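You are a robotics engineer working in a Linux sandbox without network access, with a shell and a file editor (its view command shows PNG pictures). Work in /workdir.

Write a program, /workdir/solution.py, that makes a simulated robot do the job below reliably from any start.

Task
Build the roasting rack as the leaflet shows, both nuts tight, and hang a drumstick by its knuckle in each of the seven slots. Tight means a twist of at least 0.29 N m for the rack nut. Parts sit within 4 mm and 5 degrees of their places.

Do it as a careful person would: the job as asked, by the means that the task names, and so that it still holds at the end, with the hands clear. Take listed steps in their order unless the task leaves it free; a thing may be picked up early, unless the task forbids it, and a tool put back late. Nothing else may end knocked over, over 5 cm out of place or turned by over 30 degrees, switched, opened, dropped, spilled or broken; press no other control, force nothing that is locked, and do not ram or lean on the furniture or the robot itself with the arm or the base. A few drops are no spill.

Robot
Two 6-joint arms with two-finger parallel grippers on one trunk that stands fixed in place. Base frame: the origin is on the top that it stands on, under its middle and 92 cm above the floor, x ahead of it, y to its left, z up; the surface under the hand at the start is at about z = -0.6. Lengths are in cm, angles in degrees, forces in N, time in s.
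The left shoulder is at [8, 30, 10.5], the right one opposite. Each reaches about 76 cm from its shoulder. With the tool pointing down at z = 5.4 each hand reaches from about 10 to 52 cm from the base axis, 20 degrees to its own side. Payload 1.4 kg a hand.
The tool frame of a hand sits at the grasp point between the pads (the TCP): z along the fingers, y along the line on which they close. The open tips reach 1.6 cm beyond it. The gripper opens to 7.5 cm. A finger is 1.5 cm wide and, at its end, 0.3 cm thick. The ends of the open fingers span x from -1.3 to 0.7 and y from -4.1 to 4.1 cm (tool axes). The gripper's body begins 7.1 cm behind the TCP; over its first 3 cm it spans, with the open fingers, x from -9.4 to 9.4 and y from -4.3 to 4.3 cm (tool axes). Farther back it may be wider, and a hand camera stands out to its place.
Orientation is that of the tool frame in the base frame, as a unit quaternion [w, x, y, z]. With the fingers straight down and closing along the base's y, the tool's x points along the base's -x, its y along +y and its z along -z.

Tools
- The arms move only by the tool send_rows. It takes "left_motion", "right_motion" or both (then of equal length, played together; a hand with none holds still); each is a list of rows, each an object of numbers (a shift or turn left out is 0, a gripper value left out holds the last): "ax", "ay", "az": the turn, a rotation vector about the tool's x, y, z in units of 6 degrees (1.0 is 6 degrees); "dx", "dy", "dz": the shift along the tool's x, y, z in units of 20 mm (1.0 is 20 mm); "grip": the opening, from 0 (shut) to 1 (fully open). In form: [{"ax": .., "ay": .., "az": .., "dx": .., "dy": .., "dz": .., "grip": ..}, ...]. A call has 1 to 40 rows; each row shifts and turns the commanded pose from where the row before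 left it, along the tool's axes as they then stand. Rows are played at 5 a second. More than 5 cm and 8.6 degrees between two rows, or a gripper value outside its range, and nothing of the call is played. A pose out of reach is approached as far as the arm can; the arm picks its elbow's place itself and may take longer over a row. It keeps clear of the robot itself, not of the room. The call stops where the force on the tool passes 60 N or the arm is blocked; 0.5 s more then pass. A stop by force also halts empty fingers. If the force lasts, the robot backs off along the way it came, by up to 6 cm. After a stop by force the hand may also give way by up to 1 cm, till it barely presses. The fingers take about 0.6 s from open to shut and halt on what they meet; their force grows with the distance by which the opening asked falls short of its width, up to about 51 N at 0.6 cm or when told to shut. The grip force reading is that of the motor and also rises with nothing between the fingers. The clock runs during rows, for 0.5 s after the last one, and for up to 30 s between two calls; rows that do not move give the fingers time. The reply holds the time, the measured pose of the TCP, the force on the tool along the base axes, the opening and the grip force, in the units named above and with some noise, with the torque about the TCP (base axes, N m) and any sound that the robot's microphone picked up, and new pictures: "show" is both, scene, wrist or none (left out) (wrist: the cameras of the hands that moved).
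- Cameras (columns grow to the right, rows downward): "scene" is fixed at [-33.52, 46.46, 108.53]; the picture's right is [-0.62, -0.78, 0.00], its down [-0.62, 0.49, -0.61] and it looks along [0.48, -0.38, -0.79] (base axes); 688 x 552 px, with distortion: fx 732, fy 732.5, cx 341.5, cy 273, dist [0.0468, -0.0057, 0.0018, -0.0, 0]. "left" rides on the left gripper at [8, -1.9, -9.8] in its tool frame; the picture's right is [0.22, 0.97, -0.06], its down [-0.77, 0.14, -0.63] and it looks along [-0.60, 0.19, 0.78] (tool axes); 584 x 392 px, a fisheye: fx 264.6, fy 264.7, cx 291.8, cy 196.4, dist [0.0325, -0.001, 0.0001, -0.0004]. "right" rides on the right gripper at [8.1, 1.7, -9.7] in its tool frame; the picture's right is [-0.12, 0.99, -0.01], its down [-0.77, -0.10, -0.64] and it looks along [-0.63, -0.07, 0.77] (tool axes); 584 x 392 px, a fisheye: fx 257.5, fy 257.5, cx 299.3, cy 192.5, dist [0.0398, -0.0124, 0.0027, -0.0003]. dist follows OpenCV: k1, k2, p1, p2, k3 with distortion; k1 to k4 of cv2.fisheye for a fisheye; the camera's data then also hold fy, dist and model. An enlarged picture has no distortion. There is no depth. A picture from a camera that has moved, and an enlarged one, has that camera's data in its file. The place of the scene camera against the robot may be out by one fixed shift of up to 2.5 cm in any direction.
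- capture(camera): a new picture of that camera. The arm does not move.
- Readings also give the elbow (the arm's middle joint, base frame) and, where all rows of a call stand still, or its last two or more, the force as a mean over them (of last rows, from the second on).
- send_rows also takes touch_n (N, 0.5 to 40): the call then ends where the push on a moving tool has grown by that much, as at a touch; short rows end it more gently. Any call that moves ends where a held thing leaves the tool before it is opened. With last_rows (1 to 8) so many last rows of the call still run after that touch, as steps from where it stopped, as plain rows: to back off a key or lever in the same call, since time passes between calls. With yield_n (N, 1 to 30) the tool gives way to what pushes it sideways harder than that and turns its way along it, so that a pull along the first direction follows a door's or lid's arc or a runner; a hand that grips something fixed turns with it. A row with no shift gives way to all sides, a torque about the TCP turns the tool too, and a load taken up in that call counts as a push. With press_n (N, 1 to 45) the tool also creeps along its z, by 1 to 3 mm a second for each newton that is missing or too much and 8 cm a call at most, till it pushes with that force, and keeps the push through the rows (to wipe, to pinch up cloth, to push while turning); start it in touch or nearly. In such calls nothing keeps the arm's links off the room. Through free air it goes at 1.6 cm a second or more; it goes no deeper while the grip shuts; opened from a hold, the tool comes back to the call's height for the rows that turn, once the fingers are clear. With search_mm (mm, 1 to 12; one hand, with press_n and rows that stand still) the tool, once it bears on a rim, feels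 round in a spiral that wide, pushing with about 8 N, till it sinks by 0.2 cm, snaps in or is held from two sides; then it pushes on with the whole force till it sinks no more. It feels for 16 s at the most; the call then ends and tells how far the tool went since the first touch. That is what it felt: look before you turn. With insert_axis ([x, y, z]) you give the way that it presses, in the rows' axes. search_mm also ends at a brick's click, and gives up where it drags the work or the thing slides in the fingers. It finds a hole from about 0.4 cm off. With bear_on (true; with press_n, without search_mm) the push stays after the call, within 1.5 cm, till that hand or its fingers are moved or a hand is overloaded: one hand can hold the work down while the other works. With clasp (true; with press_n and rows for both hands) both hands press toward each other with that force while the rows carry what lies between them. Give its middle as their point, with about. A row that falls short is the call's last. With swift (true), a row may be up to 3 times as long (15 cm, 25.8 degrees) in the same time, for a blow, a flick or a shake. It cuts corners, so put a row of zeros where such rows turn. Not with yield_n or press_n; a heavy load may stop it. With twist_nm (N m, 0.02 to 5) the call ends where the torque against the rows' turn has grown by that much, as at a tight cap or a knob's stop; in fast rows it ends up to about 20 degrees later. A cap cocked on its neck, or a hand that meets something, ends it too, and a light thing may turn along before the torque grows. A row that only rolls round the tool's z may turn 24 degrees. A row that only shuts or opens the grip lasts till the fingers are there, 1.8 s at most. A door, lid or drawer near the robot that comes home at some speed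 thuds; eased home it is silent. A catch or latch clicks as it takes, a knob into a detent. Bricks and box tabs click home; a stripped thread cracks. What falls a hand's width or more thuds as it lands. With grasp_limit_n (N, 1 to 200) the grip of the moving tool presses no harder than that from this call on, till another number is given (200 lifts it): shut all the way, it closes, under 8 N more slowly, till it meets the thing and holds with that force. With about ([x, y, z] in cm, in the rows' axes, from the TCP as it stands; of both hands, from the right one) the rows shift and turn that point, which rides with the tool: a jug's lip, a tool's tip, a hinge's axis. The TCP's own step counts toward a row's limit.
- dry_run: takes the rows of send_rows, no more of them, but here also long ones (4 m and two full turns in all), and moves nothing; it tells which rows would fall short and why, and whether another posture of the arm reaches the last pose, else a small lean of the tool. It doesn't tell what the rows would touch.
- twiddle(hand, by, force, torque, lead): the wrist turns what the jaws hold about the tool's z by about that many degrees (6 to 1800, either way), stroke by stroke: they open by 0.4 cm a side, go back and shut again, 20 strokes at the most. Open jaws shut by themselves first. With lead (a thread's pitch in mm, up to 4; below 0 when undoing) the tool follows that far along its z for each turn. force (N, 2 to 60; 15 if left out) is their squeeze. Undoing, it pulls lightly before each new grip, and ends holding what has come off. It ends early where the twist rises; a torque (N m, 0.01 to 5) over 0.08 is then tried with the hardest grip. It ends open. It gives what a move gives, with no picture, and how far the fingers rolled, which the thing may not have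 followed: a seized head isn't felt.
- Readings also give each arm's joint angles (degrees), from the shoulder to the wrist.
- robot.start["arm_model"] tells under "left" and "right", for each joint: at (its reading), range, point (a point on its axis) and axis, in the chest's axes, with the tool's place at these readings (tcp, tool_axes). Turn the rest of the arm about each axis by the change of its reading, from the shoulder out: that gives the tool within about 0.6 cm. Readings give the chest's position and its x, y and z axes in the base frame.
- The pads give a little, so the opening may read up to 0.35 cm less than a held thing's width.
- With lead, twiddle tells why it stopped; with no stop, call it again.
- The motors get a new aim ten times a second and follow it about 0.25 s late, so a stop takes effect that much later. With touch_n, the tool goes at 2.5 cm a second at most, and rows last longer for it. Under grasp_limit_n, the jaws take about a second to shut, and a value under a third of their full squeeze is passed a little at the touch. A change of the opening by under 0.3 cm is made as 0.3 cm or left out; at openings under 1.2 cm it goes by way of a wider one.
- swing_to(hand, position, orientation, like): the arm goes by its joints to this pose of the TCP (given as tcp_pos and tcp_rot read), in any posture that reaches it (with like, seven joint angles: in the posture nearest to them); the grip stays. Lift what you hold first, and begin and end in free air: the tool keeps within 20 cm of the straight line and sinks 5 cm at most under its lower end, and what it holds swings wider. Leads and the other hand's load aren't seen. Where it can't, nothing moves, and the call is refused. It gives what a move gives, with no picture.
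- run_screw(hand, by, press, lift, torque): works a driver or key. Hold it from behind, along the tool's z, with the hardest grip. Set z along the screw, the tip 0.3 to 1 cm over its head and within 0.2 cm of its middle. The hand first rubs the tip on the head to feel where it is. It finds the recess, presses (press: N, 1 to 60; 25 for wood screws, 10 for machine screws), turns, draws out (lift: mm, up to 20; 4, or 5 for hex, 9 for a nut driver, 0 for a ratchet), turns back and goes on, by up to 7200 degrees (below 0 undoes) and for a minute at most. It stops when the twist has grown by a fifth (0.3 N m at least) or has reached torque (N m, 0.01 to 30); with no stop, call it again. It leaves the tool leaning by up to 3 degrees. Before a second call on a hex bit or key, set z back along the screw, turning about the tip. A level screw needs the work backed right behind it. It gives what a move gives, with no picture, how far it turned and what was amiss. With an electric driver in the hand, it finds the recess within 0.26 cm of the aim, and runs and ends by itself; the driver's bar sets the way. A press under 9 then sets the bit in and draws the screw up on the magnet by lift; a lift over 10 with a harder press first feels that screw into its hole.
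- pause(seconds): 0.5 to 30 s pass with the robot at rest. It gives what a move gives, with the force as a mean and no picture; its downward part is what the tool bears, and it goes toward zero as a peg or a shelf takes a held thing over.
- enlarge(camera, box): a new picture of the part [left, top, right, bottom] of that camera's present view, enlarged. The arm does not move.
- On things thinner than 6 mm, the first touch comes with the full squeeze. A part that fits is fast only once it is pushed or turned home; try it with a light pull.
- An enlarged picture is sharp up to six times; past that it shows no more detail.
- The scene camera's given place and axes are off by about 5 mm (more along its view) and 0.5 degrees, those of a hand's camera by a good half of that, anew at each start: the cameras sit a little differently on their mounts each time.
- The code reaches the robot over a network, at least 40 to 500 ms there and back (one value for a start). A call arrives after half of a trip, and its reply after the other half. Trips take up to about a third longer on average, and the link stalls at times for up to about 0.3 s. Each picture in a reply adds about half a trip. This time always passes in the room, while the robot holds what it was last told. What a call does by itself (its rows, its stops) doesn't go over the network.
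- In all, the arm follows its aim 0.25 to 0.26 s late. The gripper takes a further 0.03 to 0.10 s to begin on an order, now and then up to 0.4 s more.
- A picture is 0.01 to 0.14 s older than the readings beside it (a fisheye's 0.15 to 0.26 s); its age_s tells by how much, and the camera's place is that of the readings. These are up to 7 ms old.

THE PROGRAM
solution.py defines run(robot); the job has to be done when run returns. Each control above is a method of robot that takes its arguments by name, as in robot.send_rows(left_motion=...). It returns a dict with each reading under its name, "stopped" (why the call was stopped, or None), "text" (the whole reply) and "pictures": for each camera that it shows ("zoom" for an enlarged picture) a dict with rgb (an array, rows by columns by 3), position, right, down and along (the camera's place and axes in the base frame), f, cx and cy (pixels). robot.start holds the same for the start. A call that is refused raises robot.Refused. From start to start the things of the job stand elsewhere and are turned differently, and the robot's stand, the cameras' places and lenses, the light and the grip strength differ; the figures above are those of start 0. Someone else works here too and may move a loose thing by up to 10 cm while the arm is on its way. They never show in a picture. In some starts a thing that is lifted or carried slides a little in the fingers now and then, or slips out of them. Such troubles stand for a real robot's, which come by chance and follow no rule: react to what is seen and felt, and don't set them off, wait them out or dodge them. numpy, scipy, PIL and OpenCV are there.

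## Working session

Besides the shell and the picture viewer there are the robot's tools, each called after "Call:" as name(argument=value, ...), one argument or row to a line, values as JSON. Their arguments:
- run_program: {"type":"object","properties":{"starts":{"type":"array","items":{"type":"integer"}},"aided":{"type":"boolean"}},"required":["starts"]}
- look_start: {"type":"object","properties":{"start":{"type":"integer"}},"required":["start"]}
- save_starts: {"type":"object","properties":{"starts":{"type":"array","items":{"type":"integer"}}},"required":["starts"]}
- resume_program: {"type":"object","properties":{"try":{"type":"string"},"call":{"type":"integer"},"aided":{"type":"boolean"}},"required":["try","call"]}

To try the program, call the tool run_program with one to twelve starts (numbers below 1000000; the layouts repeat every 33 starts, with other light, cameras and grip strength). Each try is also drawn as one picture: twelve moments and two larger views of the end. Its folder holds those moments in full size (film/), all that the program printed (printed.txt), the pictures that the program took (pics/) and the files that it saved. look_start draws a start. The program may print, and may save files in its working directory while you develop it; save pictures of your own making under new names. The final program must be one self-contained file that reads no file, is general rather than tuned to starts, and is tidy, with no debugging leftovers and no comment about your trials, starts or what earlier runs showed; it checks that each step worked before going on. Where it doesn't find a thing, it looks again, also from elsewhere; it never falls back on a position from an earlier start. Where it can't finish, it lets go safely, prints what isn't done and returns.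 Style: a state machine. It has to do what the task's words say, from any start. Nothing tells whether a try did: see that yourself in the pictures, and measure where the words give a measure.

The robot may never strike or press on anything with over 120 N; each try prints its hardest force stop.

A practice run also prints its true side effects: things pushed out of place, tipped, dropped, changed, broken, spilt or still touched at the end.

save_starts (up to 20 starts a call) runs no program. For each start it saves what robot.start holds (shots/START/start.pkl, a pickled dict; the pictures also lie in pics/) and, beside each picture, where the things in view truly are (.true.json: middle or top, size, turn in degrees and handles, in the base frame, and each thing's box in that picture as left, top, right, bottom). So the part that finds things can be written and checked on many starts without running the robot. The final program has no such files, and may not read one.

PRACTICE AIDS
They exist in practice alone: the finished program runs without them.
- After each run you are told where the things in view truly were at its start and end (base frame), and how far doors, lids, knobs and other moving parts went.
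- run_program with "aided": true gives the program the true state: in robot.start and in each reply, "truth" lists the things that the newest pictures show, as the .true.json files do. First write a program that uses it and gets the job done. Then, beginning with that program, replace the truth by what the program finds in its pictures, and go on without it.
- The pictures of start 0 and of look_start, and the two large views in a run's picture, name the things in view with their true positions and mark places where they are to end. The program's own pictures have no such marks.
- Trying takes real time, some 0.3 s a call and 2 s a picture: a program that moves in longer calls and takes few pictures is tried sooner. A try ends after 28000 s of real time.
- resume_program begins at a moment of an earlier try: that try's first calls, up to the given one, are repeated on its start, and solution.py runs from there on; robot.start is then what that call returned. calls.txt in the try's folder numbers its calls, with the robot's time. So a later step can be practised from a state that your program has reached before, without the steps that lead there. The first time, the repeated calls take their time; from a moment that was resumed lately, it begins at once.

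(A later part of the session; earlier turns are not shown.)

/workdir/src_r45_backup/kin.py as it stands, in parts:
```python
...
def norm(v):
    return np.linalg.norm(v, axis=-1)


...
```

Call:
run_program(
  starts=[200,201,202,203,206,208,211,212,219,220],
)

```text
start 200: the program ran to its end; ended at 1844 s after 1309 calls; force stops 0; side effects: none; picture: runs/045_start200/film.png
truly, at the start (base frame, cm): drip tray middle [18.0, -15.3, 1.3], turned -84.0 degrees; rack post middle [32.5, -1.7, 7.9], turned 9.0 degrees; rack post middle [35.9, -23.8, 7.9], turned 99.0 degrees; slotted rail middle [42.0, -11.7, 2.0], turned -87.0 degrees; chicken drumstick middle [14.9, 9.1, 2.2], turned -174.0 degrees; chicken drumstick middle [21.8, 9.9, 2.2], turned -174.0 degrees; chicken drumstick middle [28.7, 10.7, 2.2], turned -174.0 degrees; chicken drumstick middle [21.1, -43.1, 2.2], turned 1.0 degrees; chicken drumstick middle [28.0, -43.0, 2.2], turned 1.0 degrees; chicken drumstick middle [34.8, -43.0, 2.2], turned 1.0 degrees; chicken drumstick middle [41.6, -43.1, 2.0], turned 1.0 degrees; rack nut middle [32.1, -7.1, 1.5], turned 119.0 degrees; rack nut middle [34.1, -20.6, 1.5], turned -119.0 degrees; kettle lid middle [36.5, 35.8, 21.3], turned to -0.0 degrees (shut 0.0, open 82.0); kettle middle [36.5, 33.0, 11.2], turned -89.0 degrees; long chicken board middle [31.3, -41.3, 0.2], turned -68.0 degrees
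truly, at the end (base frame, cm): drip tray middle [18.0, -15.3, 1.3], turned -84.0 degrees; rack post middle [16.8, -3.6, 7.5], turned 3.0 degrees; rack post middle [19.1, -27.0, 7.5], turned 95.0 degrees; slotted rail middle [18.0, -15.3, 13.5], turned -85.0 degrees; chicken drumstick middle [15.9, -12.6, 9.2], turned 110.0 degrees; chicken drumstick middle [19.3, -9.6, 9.2], turned 82.0 degrees; chicken drumstick middle [16.2, -18.5, 9.2], turned 110.0 degrees; chicken drumstick middle [16.9, -23.8, 9.2], turned 110.0 degrees; chicken drumstick middle [15.3, -7.0, 9.2], turned 110.0 degrees; chicken drumstick middle [19.7, -15.2, 9.2], turned 84.0 degrees; chicken drumstick middle [20.1, -20.8, 9.2], turned 83.0 degrees; rack nut middle [16.8, -3.6, 14.5], turned -161.0 degrees; rack nut middle [19.1, -27.0, 14.5], turned -135.0 degrees; kettle lid middle [36.5, 35.8, 21.3], turned to -0.0 degrees (shut 0.0, open 82.0); kettle middle [36.5, 33.0, 11.2], turned -89.0 degrees; kettle switch middle [26.9, 30.4, 3.7], turned to 0.0 degrees (shut 0.0, open 14.0)
truly, parts that move: kettle lid turns from 0 (shut) to 82 (open) degrees: -0 at the start, -0 to -0 on the way, -0 at the end; kettle switch turns from 0 (shut) to 14 (open) degrees: 0 at the start, 0 to 0 on the way, 0 at the end; top left unit drawer slides from 0 (shut) to 475 (open) mm: 0 at the start, 0 to 0 on the way, 0 at the end; front left burner knob turns from 0 (shut) to 180 (open) degrees: 0 at the start, 0 to 0 on the way, 0 at the end
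lay_rail: the tray is not where it was
Done: the rack is built and loaded.

start 201: the program ran to its end; ended at 1856 s after 1014 calls; force stops 0; side effects: none; picture: runs/045_start201/film.png
truly, at the start (base frame, cm): drip tray middle [23.1, -5.4, 0.7], turned -96.0 degrees; rack post middle [36.2, 5.9, 8.1], turned 84.0 degrees; rack post middle [33.8, -18.9, 8.1], turned 84.0 degrees; slotted rail middle [43.1, -7.6, 1.4], turned 91.0 degrees; chicken drumstick middle [21.3, 18.6, 1.8], turned -13.0 degrees; chicken drumstick middle [30.4, 20.6, 1.8], turned 0.0 degrees; chicken drumstick middle [38.2, 18.5, 1.8], turned 164.0 degrees; chicken drumstick middle [17.4, -30.8, 1.7], turned -6.0 degrees; chicken drumstick middle [24.5, -31.5, 1.7], turned -6.0 degrees; chicken drumstick middle [31.7, -32.2, 1.7], turned -6.0 degrees; chicken drumstick middle [38.9, -33.0, 1.7], turned -6.0 degrees; rack nut middle [36.4, 0.8, 0.9], turned 61.0 degrees; rack nut middle [34.6, -10.8, 0.9], turned -106.0 degrees; long chicken board middle [31.2, -32.9, -0.5], turned -92.0 degrees; short chicken board middle [29.1, 19.1, -0.4], turned -96.0 degrees; kettle switch middle [37.2, 37.7, 2.9], turned to 0.0 degrees (shut 0.0, open 14.0)
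truly, at the end (base frame, cm): drip tray middle [23.1, -5.4, 0.7], turned -96.0 degrees; rack post middle [24.4, 7.7, 7.7], turned -8.0 degrees; rack post middle [21.8, -18.5, 7.7], turned 84.0 degrees; slotted rail middle [23.0, -5.4, 14.3], turned -96.0 degrees; chicken drumstick middle [25.0, -5.6, 9.5], turned 99.0 degrees; chicken drumstick middle [25.6, 0.7, 9.5], turned 72.0 degrees; chicken drumstick middle [22.1, 4.1, 9.5], turned -111.0 degrees; chicken drumstick middle [24.4, -11.8, 9.5], turned 145.0 degrees; chicken drumstick middle [20.5, -8.2, 9.5], turned 99.0 degrees; chicken drumstick middle [21.3, -2.0, 9.5], turned 99.0 degrees; chicken drumstick middle [20.2, -14.5, 9.5], turned 99.0 degrees; rack nut middle [24.4, 7.7, 15.4], turned -64.0 degrees; rack nut middle [21.8, -18.5, 15.4], turned 144.0 degrees; kettle lid middle [47.4, 42.0, 20.6], turned to -0.0 degrees (shut 0.0, open 82.0); kettle switch middle [37.2, 37.7, 2.9], turned to 0.0 degrees (shut 0.0, open 14.0); kettle middle [47.1, 39.2, 10.5], turned -96.0 degrees
truly, parts that move: kettle switch turns from 0 (shut) to 14 (open) degrees: 0 at the start, 0 to 0 on the way, 0 at the end; kettle lid turns from 0 (shut) to 82 (open) degrees: -0 at the start, -0 to -0 on the way, -0 at the end; front left burner knob turns from 0 (shut) to 180 (open) degrees: 0 at the start, 0 to 0 on the way, 0 at the end; top left unit drawer slides from 0 (shut) to 475 (open) mm: 0 at the start, 0 to 0 on the way, 0 at the end
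lay_rail: the tray is not where it was
hang_drumstick: a pose is out of reach
hang_drumstick: a pose is out of reach
hang_drumstick: the drumstick has moved
Done: the rack is built and loaded.

start 202: the program ran to its end; ended at 1791 s after 1172 calls; force stops 0; side effects: none; picture: runs/045_start202/film.png
truly, at the start (base frame, cm): drip tray middle [24.7, -3.7, 0.8], turned -96.0 degrees; rack post middle [38.2, 8.1, 7.4], turned 88.0 degrees; rack post middle [37.6, -14.5, 7.4], turned -90.0 degrees; slotted rail middle [45.7, -3.1, 1.4], turned 78.0 degrees; chicken drumstick middle [26.7, 23.7, 1.8], turned -10.0 degrees; chicken drumstick middle [34.4, 22.1, 1.8], turned -2.0 degrees; chicken drumstick middle [43.1, 19.6, 1.8], turned -1.0 degrees; chicken drumstick middle [22.4, -27.2, 1.7], turned -179.0 degrees; chicken drumstick middle [28.6, -28.6, 1.7], turned 10.0 degrees; chicken drumstick middle [35.3, -29.5, 1.7], turned 14.0 degrees; chicken drumstick middle [45.0, -28.6, 1.7], turned 175.0 degrees; rack nut middle [40.1, 3.4, 0.9], turned 6.0 degrees; rack nut middle [38.7, -8.9, 0.9], turned -128.0 degrees; kettle switch middle [42.2, 39.2, 3.1], turned to 0.0 degrees (shut 0.0, open 14.0); long chicken board middle [33.0, -28.5, -0.3], turned -90.0 degrees; short chicken board middle [34.1, 21.0, -0.3], turned -97.0 degrees
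truly, at the end (base frame, cm): drip tray middle [24.7, -3.7, 0.8], turned -96.0 degrees; rack post middle [26.0, 8.1, 7.0], turned -8.0 degrees; rack post middle [23.4, -15.4, 7.0], turned -98.0 degrees; slotted rail middle [24.7, -3.7, 13.1], turned -97.0 degrees; chicken drumstick middle [23.5, -0.6, 8.7], turned 84.0 degrees; chicken drumstick middle [27.2, 1.6, 8.7], turned 98.0 degrees; chicken drumstick middle [23.9, 5.0, 8.7], turned 83.0 degrees; chicken drumstick middle [26.6, -3.9, 8.7], turned 85.0 degrees; chicken drumstick middle [22.7, -6.3, 8.7], turned 133.0 degrees; chicken drumstick middle [21.9, -12.0, 8.7], turned 94.0 degrees; chicken drumstick middle [25.6, -9.5, 8.7], turned 138.0 degrees; rack nut middle [26.0, 8.1, 14.0], turned -81.0 degrees; rack nut middle [23.4, -15.4, 14.0], turned 68.0 degrees; front left burner knob middle [19.1, -49.2, 0.1], turned to 0.0 degrees (shut 0.0, open 180.0); kettle lid middle [52.5, 43.1, 20.8], turned to -0.0 degrees (shut 0.0, open 82.0); kettle switch middle [42.2, 39.2, 3.1], turned to 0.0 degrees (shut 0.0, open 14.0)
truly, parts that move: kettle switch turns from 0 (shut) to 14 (open) degrees: 0 at the start, 0 to 0 on the way, 0 at the end; kettle lid turns from 0 (shut) to 82 (open) degrees: -0 at the start, -0 to -0 on the way, -0 at the end; front left burner knob turns from 0 (shut) to 180 (open) degrees: 0 at the start, 0 to 0 on the way, 0 at the end; top left unit drawer slides from 0 (shut) to 475 (open) mm: 0 at the start, 0 to 0 on the way, 0 at the end; back left burner knob turns from 0 (shut) to 180 (open) degrees: 0 at the start, 0 to 0 on the way, 0 at the end
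fit_nut: the nut is not where it was
fit_nut: the nut is not where it was
Done: the rack is built and loaded.

start 203: the program ran to its end; ended at 1588 s after 1026 calls; force stops 0; side effects: none; picture: runs/045_start203/film.png
truly, at the start (base frame, cm): drip tray middle [23.4, -0.7, 0.9], turned -84.0 degrees; rack post middle [34.3, 15.0, 7.5], turned 90.0 degrees; rack post middle [36.6, -7.1, 7.5], turned 87.0 degrees; slotted rail middle [42.3, 4.2, 1.5], turned 97.0 degrees; chicken drumstick middle [20.7, 26.2, 1.8], turned -174.0 degrees; chicken drumstick middle [28.3, 27.0, 1.8], turned -174.0 degrees; chicken drumstick middle [35.8, 27.8, 1.8], turned -174.0 degrees; chicken drumstick middle [19.8, -27.0, 1.9], turned 168.0 degrees; chicken drumstick middle [29.1, -23.6, 1.9], turned 19.0 degrees; chicken drumstick middle [35.8, -25.1, 1.9], turned -164.0 degrees; chicken drumstick middle [42.7, -24.5, 1.9], turned -139.0 degrees; rack nut middle [36.2, 7.9, 1.1], turned -62.0 degrees; rack nut middle [33.6, -1.9, 1.1], turned -139.0 degrees; long chicken board middle [31.6, -24.4, -0.1], turned -83.0 degrees; short chicken board middle [28.3, 27.1, -0.2], turned -84.0 degrees; kettle switch middle [31.4, 46.4, 3.3], turned to 0.0 degrees (shut 0.0, open 14.0)
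truly, at the end (base frame, cm): drip tray middle [23.4, -0.8, 0.9], turned -84.0 degrees; rack post middle [22.1, 10.9, 7.1], turned 4.0 degrees; rack post middle [24.6, -12.4, 7.1], turned 95.0 degrees; slotted rail middle [23.4, -0.8, 13.0], turned -84.0 degrees; chicken drumstick middle [20.7, 7.3, 8.7], turned 93.0 degrees; chicken drumstick middle [24.6, 4.9, 8.7], turned -9.0 degrees; chicken drumstick middle [25.7, -6.2, 8.7], turned 94.0 degrees; chicken drumstick middle [22.0, -3.7, 8.7], turned 96.0 degrees; chicken drumstick middle [22.4, -9.4, 8.7], turned 96.0 degrees; rack nut middle [24.6, -12.4, 14.0], turned -69.0 degrees; rack nut middle [22.1, 10.9, 14.0], turned -149.0 degrees; kettle lid middle [40.7, 52.2, 20.9], turned to -0.0 degrees (shut 0.0, open 82.0); front left burner knob middle [26.3, -44.9, 0.2], turned to 0.0 degrees (shut 0.0, open 180.0); kettle switch middle [31.4, 46.4, 3.3], turned to 0.0 degrees (shut 0.0, open 14.0); kettle middle [40.8, 49.4, 10.9], turned -86.0 degrees; back left burner knob middle [26.9, -53.9, 0.2], turned to 0.0 degrees (shut 0.0, open 180.0)
truly, parts that move: kettle switch turns from 0 (shut) to 14 (open) degrees: 0 at the start, 0 to 0 on the way, 0 at the end; kettle lid turns from 0 (shut) to 82 (open) degrees: -0 at the start, -0 to -0 on the way, -0 at the end; front left burner knob turns from 0 (shut) to 180 (open) degrees: 0 at the start, 0 to 0 on the way, 0 at the end; back left burner knob turns from 0 (shut) to 180 (open) degrees: 0 at the start, 0 to 0 on the way, 0 at the end; top left unit drawer slides from 0 (shut) to 475 (open) mm: 0 at the start, 0 to 0 on the way, 0 at the end
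Done: the rack is built and loaded.

start 206: the program ran to its end; ended at 1996 s after 1008 calls; force stops 0; side effects: none; picture: runs/045_start206/film.png
truly, at the start (base frame, cm): drip tray middle [22.3, -6.9, 0.5], turned -99.0 degrees; rack post middle [35.4, -0.6, 7.3], turned 85.0 degrees; rack post middle [35.7, -21.8, 7.3], turned 93.0 degrees; slotted rail middle [43.3, -10.4, 1.2], turned -93.0 degrees; chicken drumstick middle [18.8, 17.7, 1.5], turned 173.0 degrees; chicken drumstick middle [26.3, 16.8, 1.5], turned 173.0 degrees; chicken drumstick middle [33.8, 15.9, 1.5], turned 173.0 degrees; chicken drumstick middle [16.4, -33.8, 1.5], turned -10.0 degrees; chicken drumstick middle [23.2, -35.0, 1.5], turned -10.0 degrees; chicken drumstick middle [29.9, -36.3, 1.5], turned -10.0 degrees; chicken drumstick middle [36.6, -37.5, 1.5], turned -10.0 degrees; rack nut middle [34.4, -4.8, 0.7], turned 19.0 degrees; rack nut middle [36.4, -17.3, 0.7], turned -148.0 degrees; kettle switch middle [36.4, 35.2, 2.8], turned to 0.0 degrees (shut 0.0, open 14.0); kettle middle [46.2, 36.6, 10.4], turned -96.0 degrees; long chicken board middle [27.6, -35.0, -0.6], turned -104.0 degrees
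truly, at the end (base frame, cm): drip tray middle [22.4, -7.2, 0.5], turned -100.0 degrees; rack post middle [20.3, -19.1, 6.9], turned -11.0 degrees; slotted rail middle [22.3, -7.2, 13.0], turned -100.0 degrees; chicken drumstick middle [21.1, -4.1, 8.6], turned 35.0 degrees; chicken drumstick middle [22.2, 1.7, 8.6], turned 71.0 degrees; chicken drumstick middle [25.1, -1.8, 8.6], turned 63.0 degrees; chicken drumstick middle [23.9, -7.5, 8.6], turned 85.0 degrees; chicken drumstick middle [22.8, -13.2, 8.6], turned 86.0 degrees; chicken drumstick middle [19.0, -15.3, 8.6], turned 118.0 degrees; chicken drumstick middle [20.2, -9.7, 8.6], turned 86.0 degrees; rack nut middle [24.5, 4.7, 14.0], turned 21.0 degrees; rack nut middle [20.2, -19.1, 14.0], turned 132.0 degrees; kettle lid middle [46.5, 39.4, 20.5], turned to -0.0 degrees (shut 0.0, open 82.0); kettle switch middle [36.4, 35.2, 2.8], turned to 0.0 degrees (shut 0.0, open 14.0); long chicken board middle [27.6, -35.0, -0.6], turned -104.0 degrees; kettle middle [46.2, 36.6, 10.4], turned -96.0 degrees
truly, parts that move: kettle switch turns from 0 (shut) to 14 (open) degrees: 0 at the start, 0 to 0 on the way, 0 at the end; kettle lid turns from 0 (shut) to 82 (open) degrees: -0 at the start, -0 to -0 on the way, -0 at the end; front left burner knob turns from 0 (shut) to 180 (open) degrees: 0 at the start, 0 to 0 on the way, 0 at the end; top left unit drawer slides from 0 (shut) to 475 (open) mm: 0 at the start, 0 to 0 on the way, 0 at the end
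Done: the rack is built and loaded.

start 208: the program ran to its end; ended at 1621 s after 1123 calls; force stops 0; side effects: none; picture: runs/045_start208/film.png
truly, at the start (base frame, cm): drip tray middle [25.1, -3.5, 1.3], turned -90.0 degrees; rack post middle [38.7, 6.2, 7.6], turned 91.0 degrees; rack post middle [38.9, -15.1, 7.6], turned 91.0 degrees; slotted rail middle [46.0, -4.2, 1.9], turned 91.0 degrees; chicken drumstick middle [27.0, 20.5, 2.2], turned -21.0 degrees; chicken drumstick middle [34.9, 21.5, 2.2], turned 7.0 degrees; chicken drumstick middle [41.3, 20.3, 2.2], turned -4.0 degrees; chicken drumstick middle [27.0, -27.2, 2.2], turned 45.0 degrees; chicken drumstick middle [34.2, -29.3, 2.2], turned 2.0 degrees; chicken drumstick middle [38.9, -30.0, 2.2], turned 178.0 degrees; chicken drumstick middle [45.5, -29.2, 2.2], turned -146.0 degrees; rack nut middle [40.7, 2.1, 1.4], turned 140.0 degrees; rack nut middle [40.5, -11.8, 1.4], turned 63.0 degrees; long chicken board middle [36.0, -30.0, 0.2], turned -92.0 degrees; short chicken board middle [33.8, 21.7, 0.3], turned -92.0 degrees; kettle switch middle [38.4, 40.5, 3.7], turned to 0.0 degrees (shut 0.0, open 14.0)
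truly, at the end (base frame, cm): drip tray middle [25.3, -3.8, 1.3], turned -92.0 degrees; rack post middle [25.5, 7.4, 7.2], turned -4.0 degrees; slotted rail middle [25.2, -3.8, 12.9], turned -91.0 degrees; chicken drumstick middle [27.1, 1.5, 8.8], turned 82.0 degrees; chicken drumstick middle [23.6, 4.4, 8.7], turned 65.0 degrees; chicken drumstick middle [23.6, -1.1, 8.7], turned 44.0 degrees; chicken drumstick middle [26.8, -4.0, 8.8], turned 96.0 degrees; chicken drumstick middle [26.7, -9.2, 8.8], turned 94.0 degrees; chicken drumstick middle [23.5, -6.3, 8.7], turned 113.0 degrees; chicken drumstick middle [23.1, -12.0, 8.7], turned -76.0 degrees; rack nut middle [25.5, 7.4, 13.8], turned -170.0 degrees; rack nut middle [25.0, -15.1, 13.8], turned -118.0 degrees; kettle lid middle [48.3, 45.3, 21.3], turned to -0.0 degrees (shut 0.0, open 82.0); kettle switch middle [38.4, 40.5, 3.7], turned to 0.0 degrees (shut 0.0, open 14.0); front left burner knob middle [24.3, -49.8, 0.6], turned to 0.0 degrees (shut 0.0, open 180.0); short chicken board middle [33.8, 21.7, 0.3], turned -92.0 degrees
truly, parts that move: kettle switch turns from 0 (shut) to 14 (open) degrees: 0 at the start, 0 to 0 on the way, 0 at the end; kettle lid turns from 0 (shut) to 82 (open) degrees: -0 at the start, -0 to -0 on the way, -0 at the end; front left burner knob turns from 0 (shut) to 180 (open) degrees: 0 at the start, 0 to 0 on the way, 0 at the end; back left burner knob turns from 0 (shut) to 180 (open) degrees: 0 at the start, 0 to 0 on the way, 0 at the end; top left unit drawer slides from 0 (shut) to 475 (open) mm: 0 at the start, 0 to 0 on the way, 0 at the end; dial turns from 0 (shut) to 355 (open) degrees: -0 at the start, -0 to -0 on the way, -0 at the end
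fit_nut: the nut is not where it was
Done: the rack is built and loaded.

start 211: the program ran to its end; ended at 1544 s after 997 calls; force stops 0; side effects: none; picture: runs/045_start211/film.png
truly, at the start (base frame, cm): drip tray middle [25.0, -1.1, 1.2], turned -91.0 degrees; rack post middle [38.2, 8.0, 7.9], turned 93.0 degrees; rack post middle [41.5, -13.6, 7.9], turned 89.0 degrees; slotted rail middle [46.6, -2.8, 1.9], turned 102.0 degrees; chicken drumstick middle [21.1, 23.7, 2.2], turned 179.0 degrees; chicken drumstick middle [28.5, 23.7, 2.2], turned 179.0 degrees; chicken drumstick middle [35.8, 23.6, 2.2], turned 179.0 degrees; chicken drumstick middle [19.5, -27.9, 2.2], turned 17.0 degrees; chicken drumstick middle [27.4, -29.5, 2.2], turned -170.0 degrees; chicken drumstick middle [36.4, -31.0, 2.2], turned 36.0 degrees; chicken drumstick middle [43.8, -32.3, 2.2], turned 2.0 degrees; rack nut middle [39.7, 2.8, 1.4], turned 48.0 degrees; rack nut middle [40.3, -5.9, 1.4], turned 29.0 degrees; long chicken board middle [31.5, -30.9, 0.2], turned -98.0 degrees; short chicken board middle [28.5, 23.8, 0.2], turned -91.0 degrees; kettle switch middle [34.5, 43.0, 3.6], turned to 0.0 degrees (shut 0.0, open 14.0)
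truly, at the end (base frame, cm): drip tray middle [25.0, -1.1, 1.2], turned -91.0 degrees; rack post middle [25.2, 10.8, 7.5], turned -3.0 degrees; rack post middle [24.8, -13.0, 7.5], turned 87.0 degrees; slotted rail middle [25.0, -1.2, 13.5], turned -91.0 degrees; chicken drumstick middle [23.2, 1.7, 9.2], turned 88.0 degrees; chicken drumstick middle [23.5, 7.5, 9.2], turned 80.0 degrees; chicken drumstick middle [27.0, 4.5, 9.2], turned 104.0 degrees; chicken drumstick middle [23.2, -4.0, 9.2], turned 75.0 degrees; chicken drumstick middle [26.7, -1.3, 9.2], turned 101.0 degrees; chicken drumstick middle [22.9, -9.6, 9.2], turned 120.0 degrees; chicken drumstick middle [26.8, -6.9, 9.2], turned 104.0 degrees; rack nut middle [24.8, -13.0, 14.5], turned 157.0 degrees; rack nut middle [25.2, 10.8, 14.5], turned 60.0 degrees; kettle lid middle [44.3, 48.1, 21.2], turned to -0.0 degrees (shut 0.0, open 82.0); kettle switch middle [34.5, 43.0, 3.6], turned to 0.0 degrees (shut 0.0, open 14.0); front left burner knob middle [22.7, -47.7, 0.5], turned to 0.0 degrees (shut 0.0, open 180.0)
truly, parts that move: kettle switch turns from 0 (shut) to 14 (open) degrees: 0 at the start, 0 to 0 on the way, 0 at the end; kettle lid turns from 0 (shut) to 82 (open) degrees: -0 at the start, -0 to -0 on the way, -0 at the end; front left burner knob turns from 0 (shut) to 180 (open) degrees: 0 at the start, 0 to 0 on the way, 0 at the end; top left unit drawer slides from 0 (shut) to 475 (open) mm: 0 at the start, 0 to 0 on the way, 0 at the end; back left burner knob turns from 0 (shut) to 180 (open) degrees: 0 at the start, 0 to 0 on the way, 0 at the end
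Done: the rack is built and loaded.

start 212: the program ran to its end; ended at 1703 s after 962 calls; force stops 0; side effects: none; picture: runs/045_start212/film.png
truly, at the start (base frame, cm): drip tray middle [27.1, -11.1, 0.5], turned -79.0 degrees; rack post middle [36.5, 2.1, 7.3], turned 106.0 degrees; rack post middle [42.8, -19.7, 7.3], turned 106.0 degrees; slotted rail middle [46.9, -6.8, 1.2], turned -77.0 degrees; chicken drumstick middle [18.5, 11.9, 1.5], turned 5.0 degrees; chicken drumstick middle [24.2, 14.1, 1.5], turned -164.0 degrees; chicken drumstick middle [29.4, 14.5, 1.5], turned -162.0 degrees; chicken drumstick middle [28.9, -36.2, 1.5], turned -18.0 degrees; chicken drumstick middle [37.7, -33.6, 1.5], turned 178.0 degrees; chicken drumstick middle [43.6, -34.1, 1.5], turned -177.0 degrees; chicken drumstick middle [48.7, -33.0, 1.5], turned -3.0 degrees; rack nut middle [40.0, -1.6, 0.7], turned 127.0 degrees; rack nut middle [39.3, -11.1, 0.7], turned -89.0 degrees; kettle middle [35.6, 37.6, 10.4], turned -78.0 degrees; long chicken board middle [40.4, -34.3, -0.5], turned -87.0 degrees; kettle lid middle [35.1, 40.3, 20.5], turned to -0.0 degrees (shut 0.0, open 82.0)
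truly, at the end (base frame, cm): drip tray middle [27.3, -11.0, 0.5], turned -79.0 degrees; rack post middle [25.0, 0.7, 6.9], turned 99.0 degrees; rack post middle [29.5, -22.7, 6.9], turned 99.0 degrees; slotted rail middle [27.2, -11.0, 12.9], turned -80.0 degrees; chicken drumstick middle [29.1, -10.6, 8.5], turned -85.0 degrees; chicken drumstick middle [23.8, -2.9, 8.5], turned -96.0 degrees; chicken drumstick middle [28.1, -5.0, 8.5], turned 85.0 degrees; chicken drumstick middle [25.1, -8.5, 8.5], turned 115.0 degrees; chicken drumstick middle [26.2, -14.1, 8.5], turned -75.0 degrees; chicken drumstick middle [27.0, -19.7, 8.5], turned -65.0 degrees; chicken drumstick middle [30.1, -16.3, 8.5], turned 91.0 degrees; rack nut middle [25.0, 0.7, 13.9], turned -39.0 degrees; rack nut middle [29.5, -22.7, 13.9], turned 157.0 degrees; kettle lid middle [35.1, 40.3, 20.5], turned to -0.0 degrees (shut 0.0, open 82.0); kettle middle [35.6, 37.6, 10.4], turned -78.0 degrees; kettle switch middle [26.6, 33.2, 2.9], turned to 0.0 degrees (shut 0.0, open 14.0)
truly, parts that move: kettle lid turns from 0 (shut) to 82 (open) degrees: -0 at the start, -0 to -0 on the way, -0 at the end; kettle switch turns from 0 (shut) to 14 (open) degrees: 0 at the start, 0 to 0 on the way, 0 at the end; front left burner knob turns from 0 (shut) to 180 (open) degrees: 0 at the start, 0 to 0 on the way, 0 at the end
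Done: the rack is built and loaded.

start 219: the program ran to its end; ended at 1864 s after 1226 calls; force stops 0; side effects: none; picture: runs/045_start219/film.png
truly, at the start (base frame, cm): drip tray middle [27.0, -7.5, 0.5], turned -75.0 degrees; rack post middle [42.8, 10.0, 7.3], turned 94.0 degrees; rack post middle [44.3, -12.8, 7.3], turned -85.0 degrees; slotted rail middle [51.1, -0.5, 1.1], turned 86.0 degrees; chicken drumstick middle [19.4, 18.4, 1.5], turned -1.0 degrees; chicken drumstick middle [26.9, 17.5, 1.5], turned 13.0 degrees; chicken drumstick middle [34.3, 19.4, 1.5], turned -3.0 degrees; chicken drumstick middle [32.8, -32.6, 1.5], turned 161.0 degrees; chicken drumstick middle [38.3, -32.7, 1.5], turned -28.0 degrees; chicken drumstick middle [45.0, -29.3, 1.5], turned -177.0 degrees; chicken drumstick middle [52.1, -28.8, 1.5], turned 28.0 degrees; rack nut middle [45.5, 4.0, 0.6], turned -37.0 degrees; rack nut middle [43.3, -9.5, 0.6], turned -24.0 degrees; long chicken board middle [43.2, -30.1, -0.6], turned -76.0 degrees; short chicken board middle [26.8, 18.6, -0.6], turned -80.0 degrees; kettle switch middle [28.7, 38.6, 2.8], turned to 0.0 degrees (shut 0.0, open 14.0)
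truly, at the end (base frame, cm): drip tray middle [27.1, -7.5, 0.5], turned -75.0 degrees; rack post middle [23.9, 4.2, 6.9], turned 13.0 degrees; rack post middle [30.1, -19.2, 6.9], turned -77.0 degrees; slotted rail middle [27.0, -7.6, 13.0], turned -75.0 degrees; chicken drumstick middle [24.7, -5.1, 8.5], turned 89.0 degrees; chicken drumstick middle [27.5, -1.6, 8.5], turned 90.0 degrees; chicken drumstick middle [22.8, 0.3, 8.5], turned 90.0 degrees; chicken drumstick middle [30.2, -12.6, 8.5], turned 179.0 degrees; chicken drumstick middle [28.5, -7.0, 8.6], turned 105.0 degrees; chicken drumstick middle [27.4, -16.4, 8.5], turned 90.0 degrees; chicken drumstick middle [25.8, -10.9, 8.5], turned 119.0 degrees; rack nut middle [23.9, 4.2, 14.0], turned 176.0 degrees; rack nut middle [30.1, -19.2, 14.0], turned 164.0 degrees; kettle lid middle [37.1, 45.8, 20.5], turned to -0.0 degrees (shut 0.0, open 82.0); kettle switch middle [28.7, 38.6, 2.8], turned to 0.0 degrees (shut 0.0, open 14.0); kettle middle [37.7, 43.1, 10.4], turned -78.0 degrees
truly, parts that move: kettle switch turns from 0 (shut) to 14 (open) degrees: 0 at the start, 0 to 0 on the way, 0 at the end; kettle lid turns from 0 (shut) to 82 (open) degrees: -0 at the start, -0 to -0 on the way, -0 at the end; front left burner knob turns from 0 (shut) to 180 (open) degrees: 0 at the start, 0 to 0 on the way, 0 at the end
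lay_rail: the tray is not where it was
hang_drumstick: the knuckle has slid to the fingertips
hang_drumstick: the drumstick has moved
Done: the rack is built and loaded.

start 220: the program ran to its end; ended at 1485 s after 912 calls; force stops 0; side effects: none; picture: runs/045_start220/film.png
truly, at the start (base frame, cm): drip tray middle [21.2, -12.6, 1.5], turned -90.0 degrees; rack post middle [32.5, -4.7, 8.2], turned -78.0 degrees; rack post middle [38.0, -28.6, 8.2], turned 94.0 degrees; slotted rail middle [42.8, -13.8, 2.1], turned -72.0 degrees; chicken drumstick middle [23.2, 11.3, 2.4], turned -3.0 degrees; chicken drumstick middle [31.6, 11.9, 2.4], turned 6.0 degrees; chicken drumstick middle [38.0, 9.5, 2.4], turned 15.0 degrees; chicken drumstick middle [17.1, -41.0, 2.4], turned -1.0 degrees; chicken drumstick middle [24.9, -41.1, 2.4], turned 161.0 degrees; chicken drumstick middle [33.5, -43.6, 2.4], turned -152.0 degrees; chicken drumstick middle [41.0, -44.5, 2.4], turned 171.0 degrees; rack nut middle [33.1, -10.3, 1.6], turned 118.0 degrees; rack nut middle [36.6, -22.1, 1.6], turned 62.0 degrees; kettle switch middle [35.3, 29.0, 3.8], turned to 0.0 degrees (shut 0.0, open 14.0); front left burner knob middle [17.7, -60.7, 0.8], turned to 0.0 degrees (shut 0.0, open 180.0); kettle middle [45.1, 30.7, 11.4], turned -94.0 degrees
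truly, at the end (base frame, cm): drip tray middle [21.2, -12.7, 1.5], turned -90.0 degrees; rack post middle [21.2, -24.7, 7.8], turned -90.0 degrees; rack post middle [21.3, -0.6, 7.8], turned 178.0 degrees; slotted rail middle [21.3, -12.7, 13.9], turned -90.0 degrees; chicken drumstick middle [23.2, -7.0, 9.5], turned 15.0 degrees; chicken drumstick middle [23.2, -18.4, 9.5], turned -57.0 degrees; chicken drumstick middle [19.6, -4.0, 9.5], turned 41.0 degrees; chicken drumstick middle [19.3, -15.6, 9.5], turned 105.0 degrees; chicken drumstick middle [19.2, -9.9, 9.5], turned 81.0 degrees; chicken drumstick middle [23.1, -12.6, 9.5], turned -97.0 degrees; chicken drumstick middle [19.5, -21.3, 9.5], turned 105.0 degrees; rack nut middle [21.2, -0.6, 14.9], turned -17.0 degrees; rack nut middle [21.2, -24.7, 14.9], turned -14.0 degrees; kettle lid middle [45.3, 33.5, 21.5], turned to -0.0 degrees (shut 0.0, open 82.0); kettle switch middle [35.3, 29.0, 3.8], turned to 0.0 degrees (shut 0.0, open 14.0); long chicken board middle [29.3, -42.1, 0.4], turned -96.0 degrees
truly, parts that move: kettle switch turns from 0 (shut) to 14 (open) degrees: 0 at the start, 0 to 0 on the way, 0 at the end; front left burner knob turns from 0 (shut) to 180 (open) degrees: 0 at the start, 0 to 0 on the way, 0 at the end; kettle lid turns from 0 (shut) to 82 (open) degrees: -0 at the start, -0 to -0 on the way, -0 at the end; top left unit drawer slides from 0 (shut) to 475 (open) mm: 0 at the start, 0 to 0 on the way, 0 at the end; dial turns from 0 (shut) to 355 (open) degrees: -0 at the start, -0 to -0 on the way, -0 at the end
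hang_drumstick: the drumstick does not hang straight
Done: the rack is built and loaded.
```

```bash
cd /workdir && cat tru.py; python tru.py <<'E'
200 16.8 -3.6 19.1 -27.0 15.9 -12.6 19.3 -9.6 16.2 -18.5 16.9 -23.8 15.3 -7.0 19.7 -15.2 20.1 -20.8
201 24.4 7.7 21.8 -18.5 25.0 -5.6 25.6 0.7 22.1 4.1 24.4 -11.8 20.5 -8.2 21.3 -2.0 20.2 -14.5
202 26.0 8.1 23.4 -15.4 23.5 -0.6 27.2 1.6 23.9 5.0 26.6 -3.9 22.7 -6.3 21.9 -12.0 25.6 -9.5
203 22.1 10.9 24.6 -12.4 20.7 7.3 24.6 4.9 25.7 -6.2 22.0 -3.7 22.4 -9.4
206 24.5 4.7 20.2 -19.1 21.1 -4.1 22.2 1.7 25.1 -1.8 23.9 -7.5 22.8 -13.2 19.0 -15.3 20.2 -9.7
208 25.5 7.4 25.0 -15.1 27.1 1.5 23.6 4.4 23.6 -1.1 26.8 -4.0 26.7 -9.2 23.5 -6.3 23.1 -12.0
211 25.2 10.8 24.8 -13.0 23.2 1.7 23.5 7.5 27.0 4.5 23.2 -4.0 26.7 -1.3 22.9 -9.6 26.8 -6.9
212 25.0 0.7 29.5 -22.7 29.1 -10.6 23.8 -2.9 28.1 -5.0 25.1 -8.5 26.2 -14.1 27.0 -19.7 30.1 -16.3
219 23.9 4.2 30.1 -19.2 24.7 -5.1 27.5 -1.6 22.8 0.3 30.2 -12.6 28.5 -7.0 27.4 -16.4 25.8 -10.9
220 21.2 -0.6 21.2 -24.7 23.2 -7.0 23.2 -18.4 19.6 -4.0 19.3 -15.6 19.2 -9.9 23.1 -12.6 19.5 -21.3
E
ls runs/045_start203/pics | sort -n | tail -8
```

```text
# true end offsets: nuts a,b (x,y), then drumstick middles
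import numpy as np,sys
np.set_printoptions(precision=2,suppress=True,linewidth=200)
def show(name,d):
    d=np.array(d,float).reshape(-1,2); a,b=d[:2]
    if a[1]<b[1]: a,b=b,a
    L=np.linalg.norm(b-a); s=L/24.2; ex=(b-a)/L; ey=np.array([-ex[1],ex[0]]); r=(d[2:]-(a+b)/2)@np.c_[ex,ey]
    r=r[np.lexsort((r[:,0],r[:,1]>0))]
    nom=np.array([(5.8*(k-1.5),-1.9) for k in range(4)]+[(5.8*(k-1),1.9) for k in range(3)])*s
    print(name,'s %.2f'%s,'out',(r-nom)[:,1]*np.sign(nom[:,1]),'along',(r-nom)[:,0])
if __name__=='__main__':
  for l in sys.stdin:
    v=l.replace(',',' ').split()
    if v: show(v[0],v[1:])
200 s 0.97 out [-0.02 -0.07  0.21  0.03  0.06 -0.09 -0.24] along [-0.07 -0.07  0.2  -0.1   0.09  0.07  0.05]
201 s 1.09 out [-0.13  0.06  0.24 -0.08 -0.18 -0.16 -0.14] along [ 0.11 -0.05 -0.11 -0.12 -0.01  0.01 -0.07]
202 s 0.98 out [-0.11 -0.33 -0.16  0.01  0.05  0.06 -0.32] along [-0.01 -0.07  0.02  0.11  0.17  0.04  0.05]
1078_zoom.json
1078_zoom.png
1079_zoom.json
1079_zoom.png
1082_zoom.json
1082_zoom.png
1083_zoom.json
1083_zoom.png
Traceback (most recent call last):
  File "/workdir/tru.py", line 14, in <module>
    if v: show(v[0],v[1:])
          ~~~~^^^^^^^^^^^^
  File "/workdir/tru.py", line 10, in show
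    print(name,'s %.2f'%s,'out',(r-nom)[:,1]*np.sign(nom[:,1]),'along',(r-nom)[:,0])
                                 ~^~~~
ValueError: operands could not be broadcast together with shapes (5,2) (7,2) 
```

View /workdir/runs/045_start203/film.png

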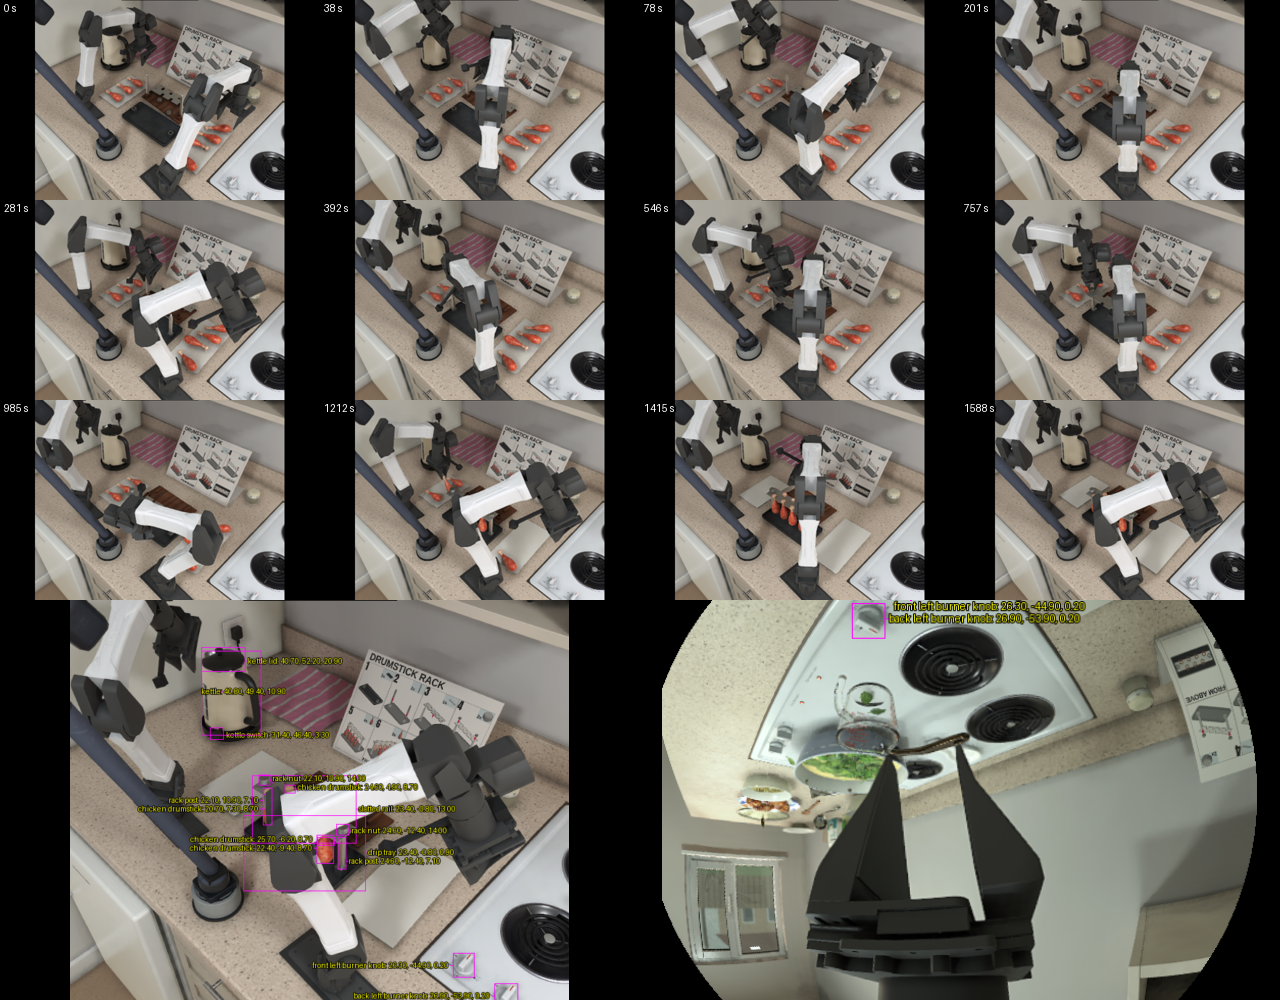

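```bash
cd /workdir && python - <<'E'
s=open('tru.py').read()
s=s.replace("    print(name,","    if len(r)<7: nom=nom[np.linalg.norm(r[:,None]-nom,axis=2).argmin(1)]\n    print(name,'max %.2f'%np.linalg.norm(r-nom,axis=1).max(),")
open('tru.py','w').write(s)
E
python tru.py <<'E'
200 16.8 -3.6 19.1 -27.0 15.9 -12.6 19.3 -9.6 16.2 -18.5 16.9 -23.8 15.3 -7.0 19.7 -15.2 20.1 -20.8
201 24.4 7.7 21.8 -18.5 25.0 -5.6 25.6 0.7 22.1 4.1 24.4 -11.8 20.5 -8.2 21.3 -2.0 20.2 -14.5
202 26.0 8.1 23.4 -15.4 23.5 -0.6 27.2 1.6 23.9 5.0 26.6 -3.9 22.7 -6.3 21.9 -12.0 25.6 -9.5
203 22.1 10.9 24.6 -12.4 20.7 7.3 24.6 4.9 25.7 -6.2 22.0 -3.7 22.4 -9.4
206 24.5 4.7 20.2 -19.1 21.1 -4.1 22.2 1.7 25.1 -1.8 23.9 -7.5 22.8 -13.2 19.0 -15.3 20.2 -9.7
208 25.5 7.4 25.0 -15.1 27.1 1.5 23.6 4.4 23.6 -1.1 26.8 -4.0 26.7 -9.2 23.5 -6.3 23.1 -12.0
211 25.2 10.8 24.8 -13.0 23.2 1.7 23.5 7.5 27.0 4.5 23.2 -4.0 26.7 -1.3 22.9 -9.6 26.8 -6.9
212 25.0 0.7 29.5 -22.7 29.1 -10.6 23.8 -2.9 28.1 -5.0 25.1 -8.5 26.2 -14.1 27.0 -19.7 30.1 -16.3
219 23.9 4.2 30.1 -19.2 24.7 -5.1 27.5 -1.6 22.8 0.3 30.2 -12.6 28.5 -7.0 27.4 -16.4 25.8 -10.9
220 21.2 -0.6 21.2 -24.7 23.2 -7.0 23.2 -18.4 19.6 -4.0 19.3 -15.6 19.2 -9.9 23.1 -12.6 19.5 -21.3
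E
python - <<'E'
import glob,os,cv2,numpy as np
rows=[]
for n in (200,201,202,203,206,208,211,212,219,220):
    fs=sorted(glob.glob('/workdir/runs/045_start%d/pics/*_zoom.png'%n),key=lambda f:int(os.path.basename(f).split('_')[0]))
    for k in (-7,-1):
        im=cv2.resize(cv2.imread(fs[k]),(360,360),interpolation=cv2.INTER_AREA); cv2.putText(im,str(n),(5,22),0,.7,(0,255,255),2); rows.append(im)
cv2.imwrite('/tmp/m.png',np.vstack([np.hstack(rows[i:i+4]) for i in range(0,20,4)]))
E
```

```text
200 max 0.29 s 0.97 out [-0.02 -0.07  0.21  0.03  0.06 -0.09 -0.24] along [-0.07 -0.07  0.2  -0.1   0.09  0.07  0.05]
201 max 0.27 s 1.09 out [-0.13  0.06  0.24 -0.08 -0.18 -0.16 -0.14] along [ 0.11 -0.05 -0.11 -0.12 -0.01  0.01 -0.07]
202 max 0.33 s 0.98 out [-0.11 -0.33 -0.16  0.01  0.05  0.06 -0.32] along [-0.01 -0.07  0.02  0.11  0.17  0.04  0.05]
203 max 0.18 s 0.97 out [-0.06 -0.18  0.03  0.01 -0.08] along [ 0.14 -0.02  0.07  0.13  0.05]
206 max 0.39 s 1.00 out [-0.17 -0.12 -0.23 -0.04 -0.15 -0.32 -0.39] along [-0.04  0.07 -0.06 -0.13 -0.01  0.02  0.03]
208 max 0.24 s 0.93 out [ 0.07 -0.06 -0.07  0.2  -0.04 -0.21 -0.2 ] along [-0.12 -0.02 -0.21  0.1   0.    0.12 -0.08]
211 max 0.24 s 0.98 out [-0.22 -0.02 -0.12  0.09  0.04 -0.17  0.03] along [-0.02  0.08  0.08 -0.02  0.07  0.17  0.06]
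212 max 0.25 s 0.98 out [-0.01 -0.23 -0.25  0.02  0.1   0.02 -0.07] along [-0.04 -0.01 -0.01 -0.07 -0.02 -0.04  0.03]
219 max 0.34 s 1.00 out [ 0.16 -0.29  0.13 -0.01  0.09 -0.32 -0.11] along [ 0.09 -0.01  0.08  0.    0.23 -0.1  -0.05]
220 max 0.29 s 1.00 out [-0.29  0.11  0.01 -0.19  0.11  0.01  0.11] along [ 0.01  0.14  0.06 -0.01  0.13 -0.05 -0.03]
```

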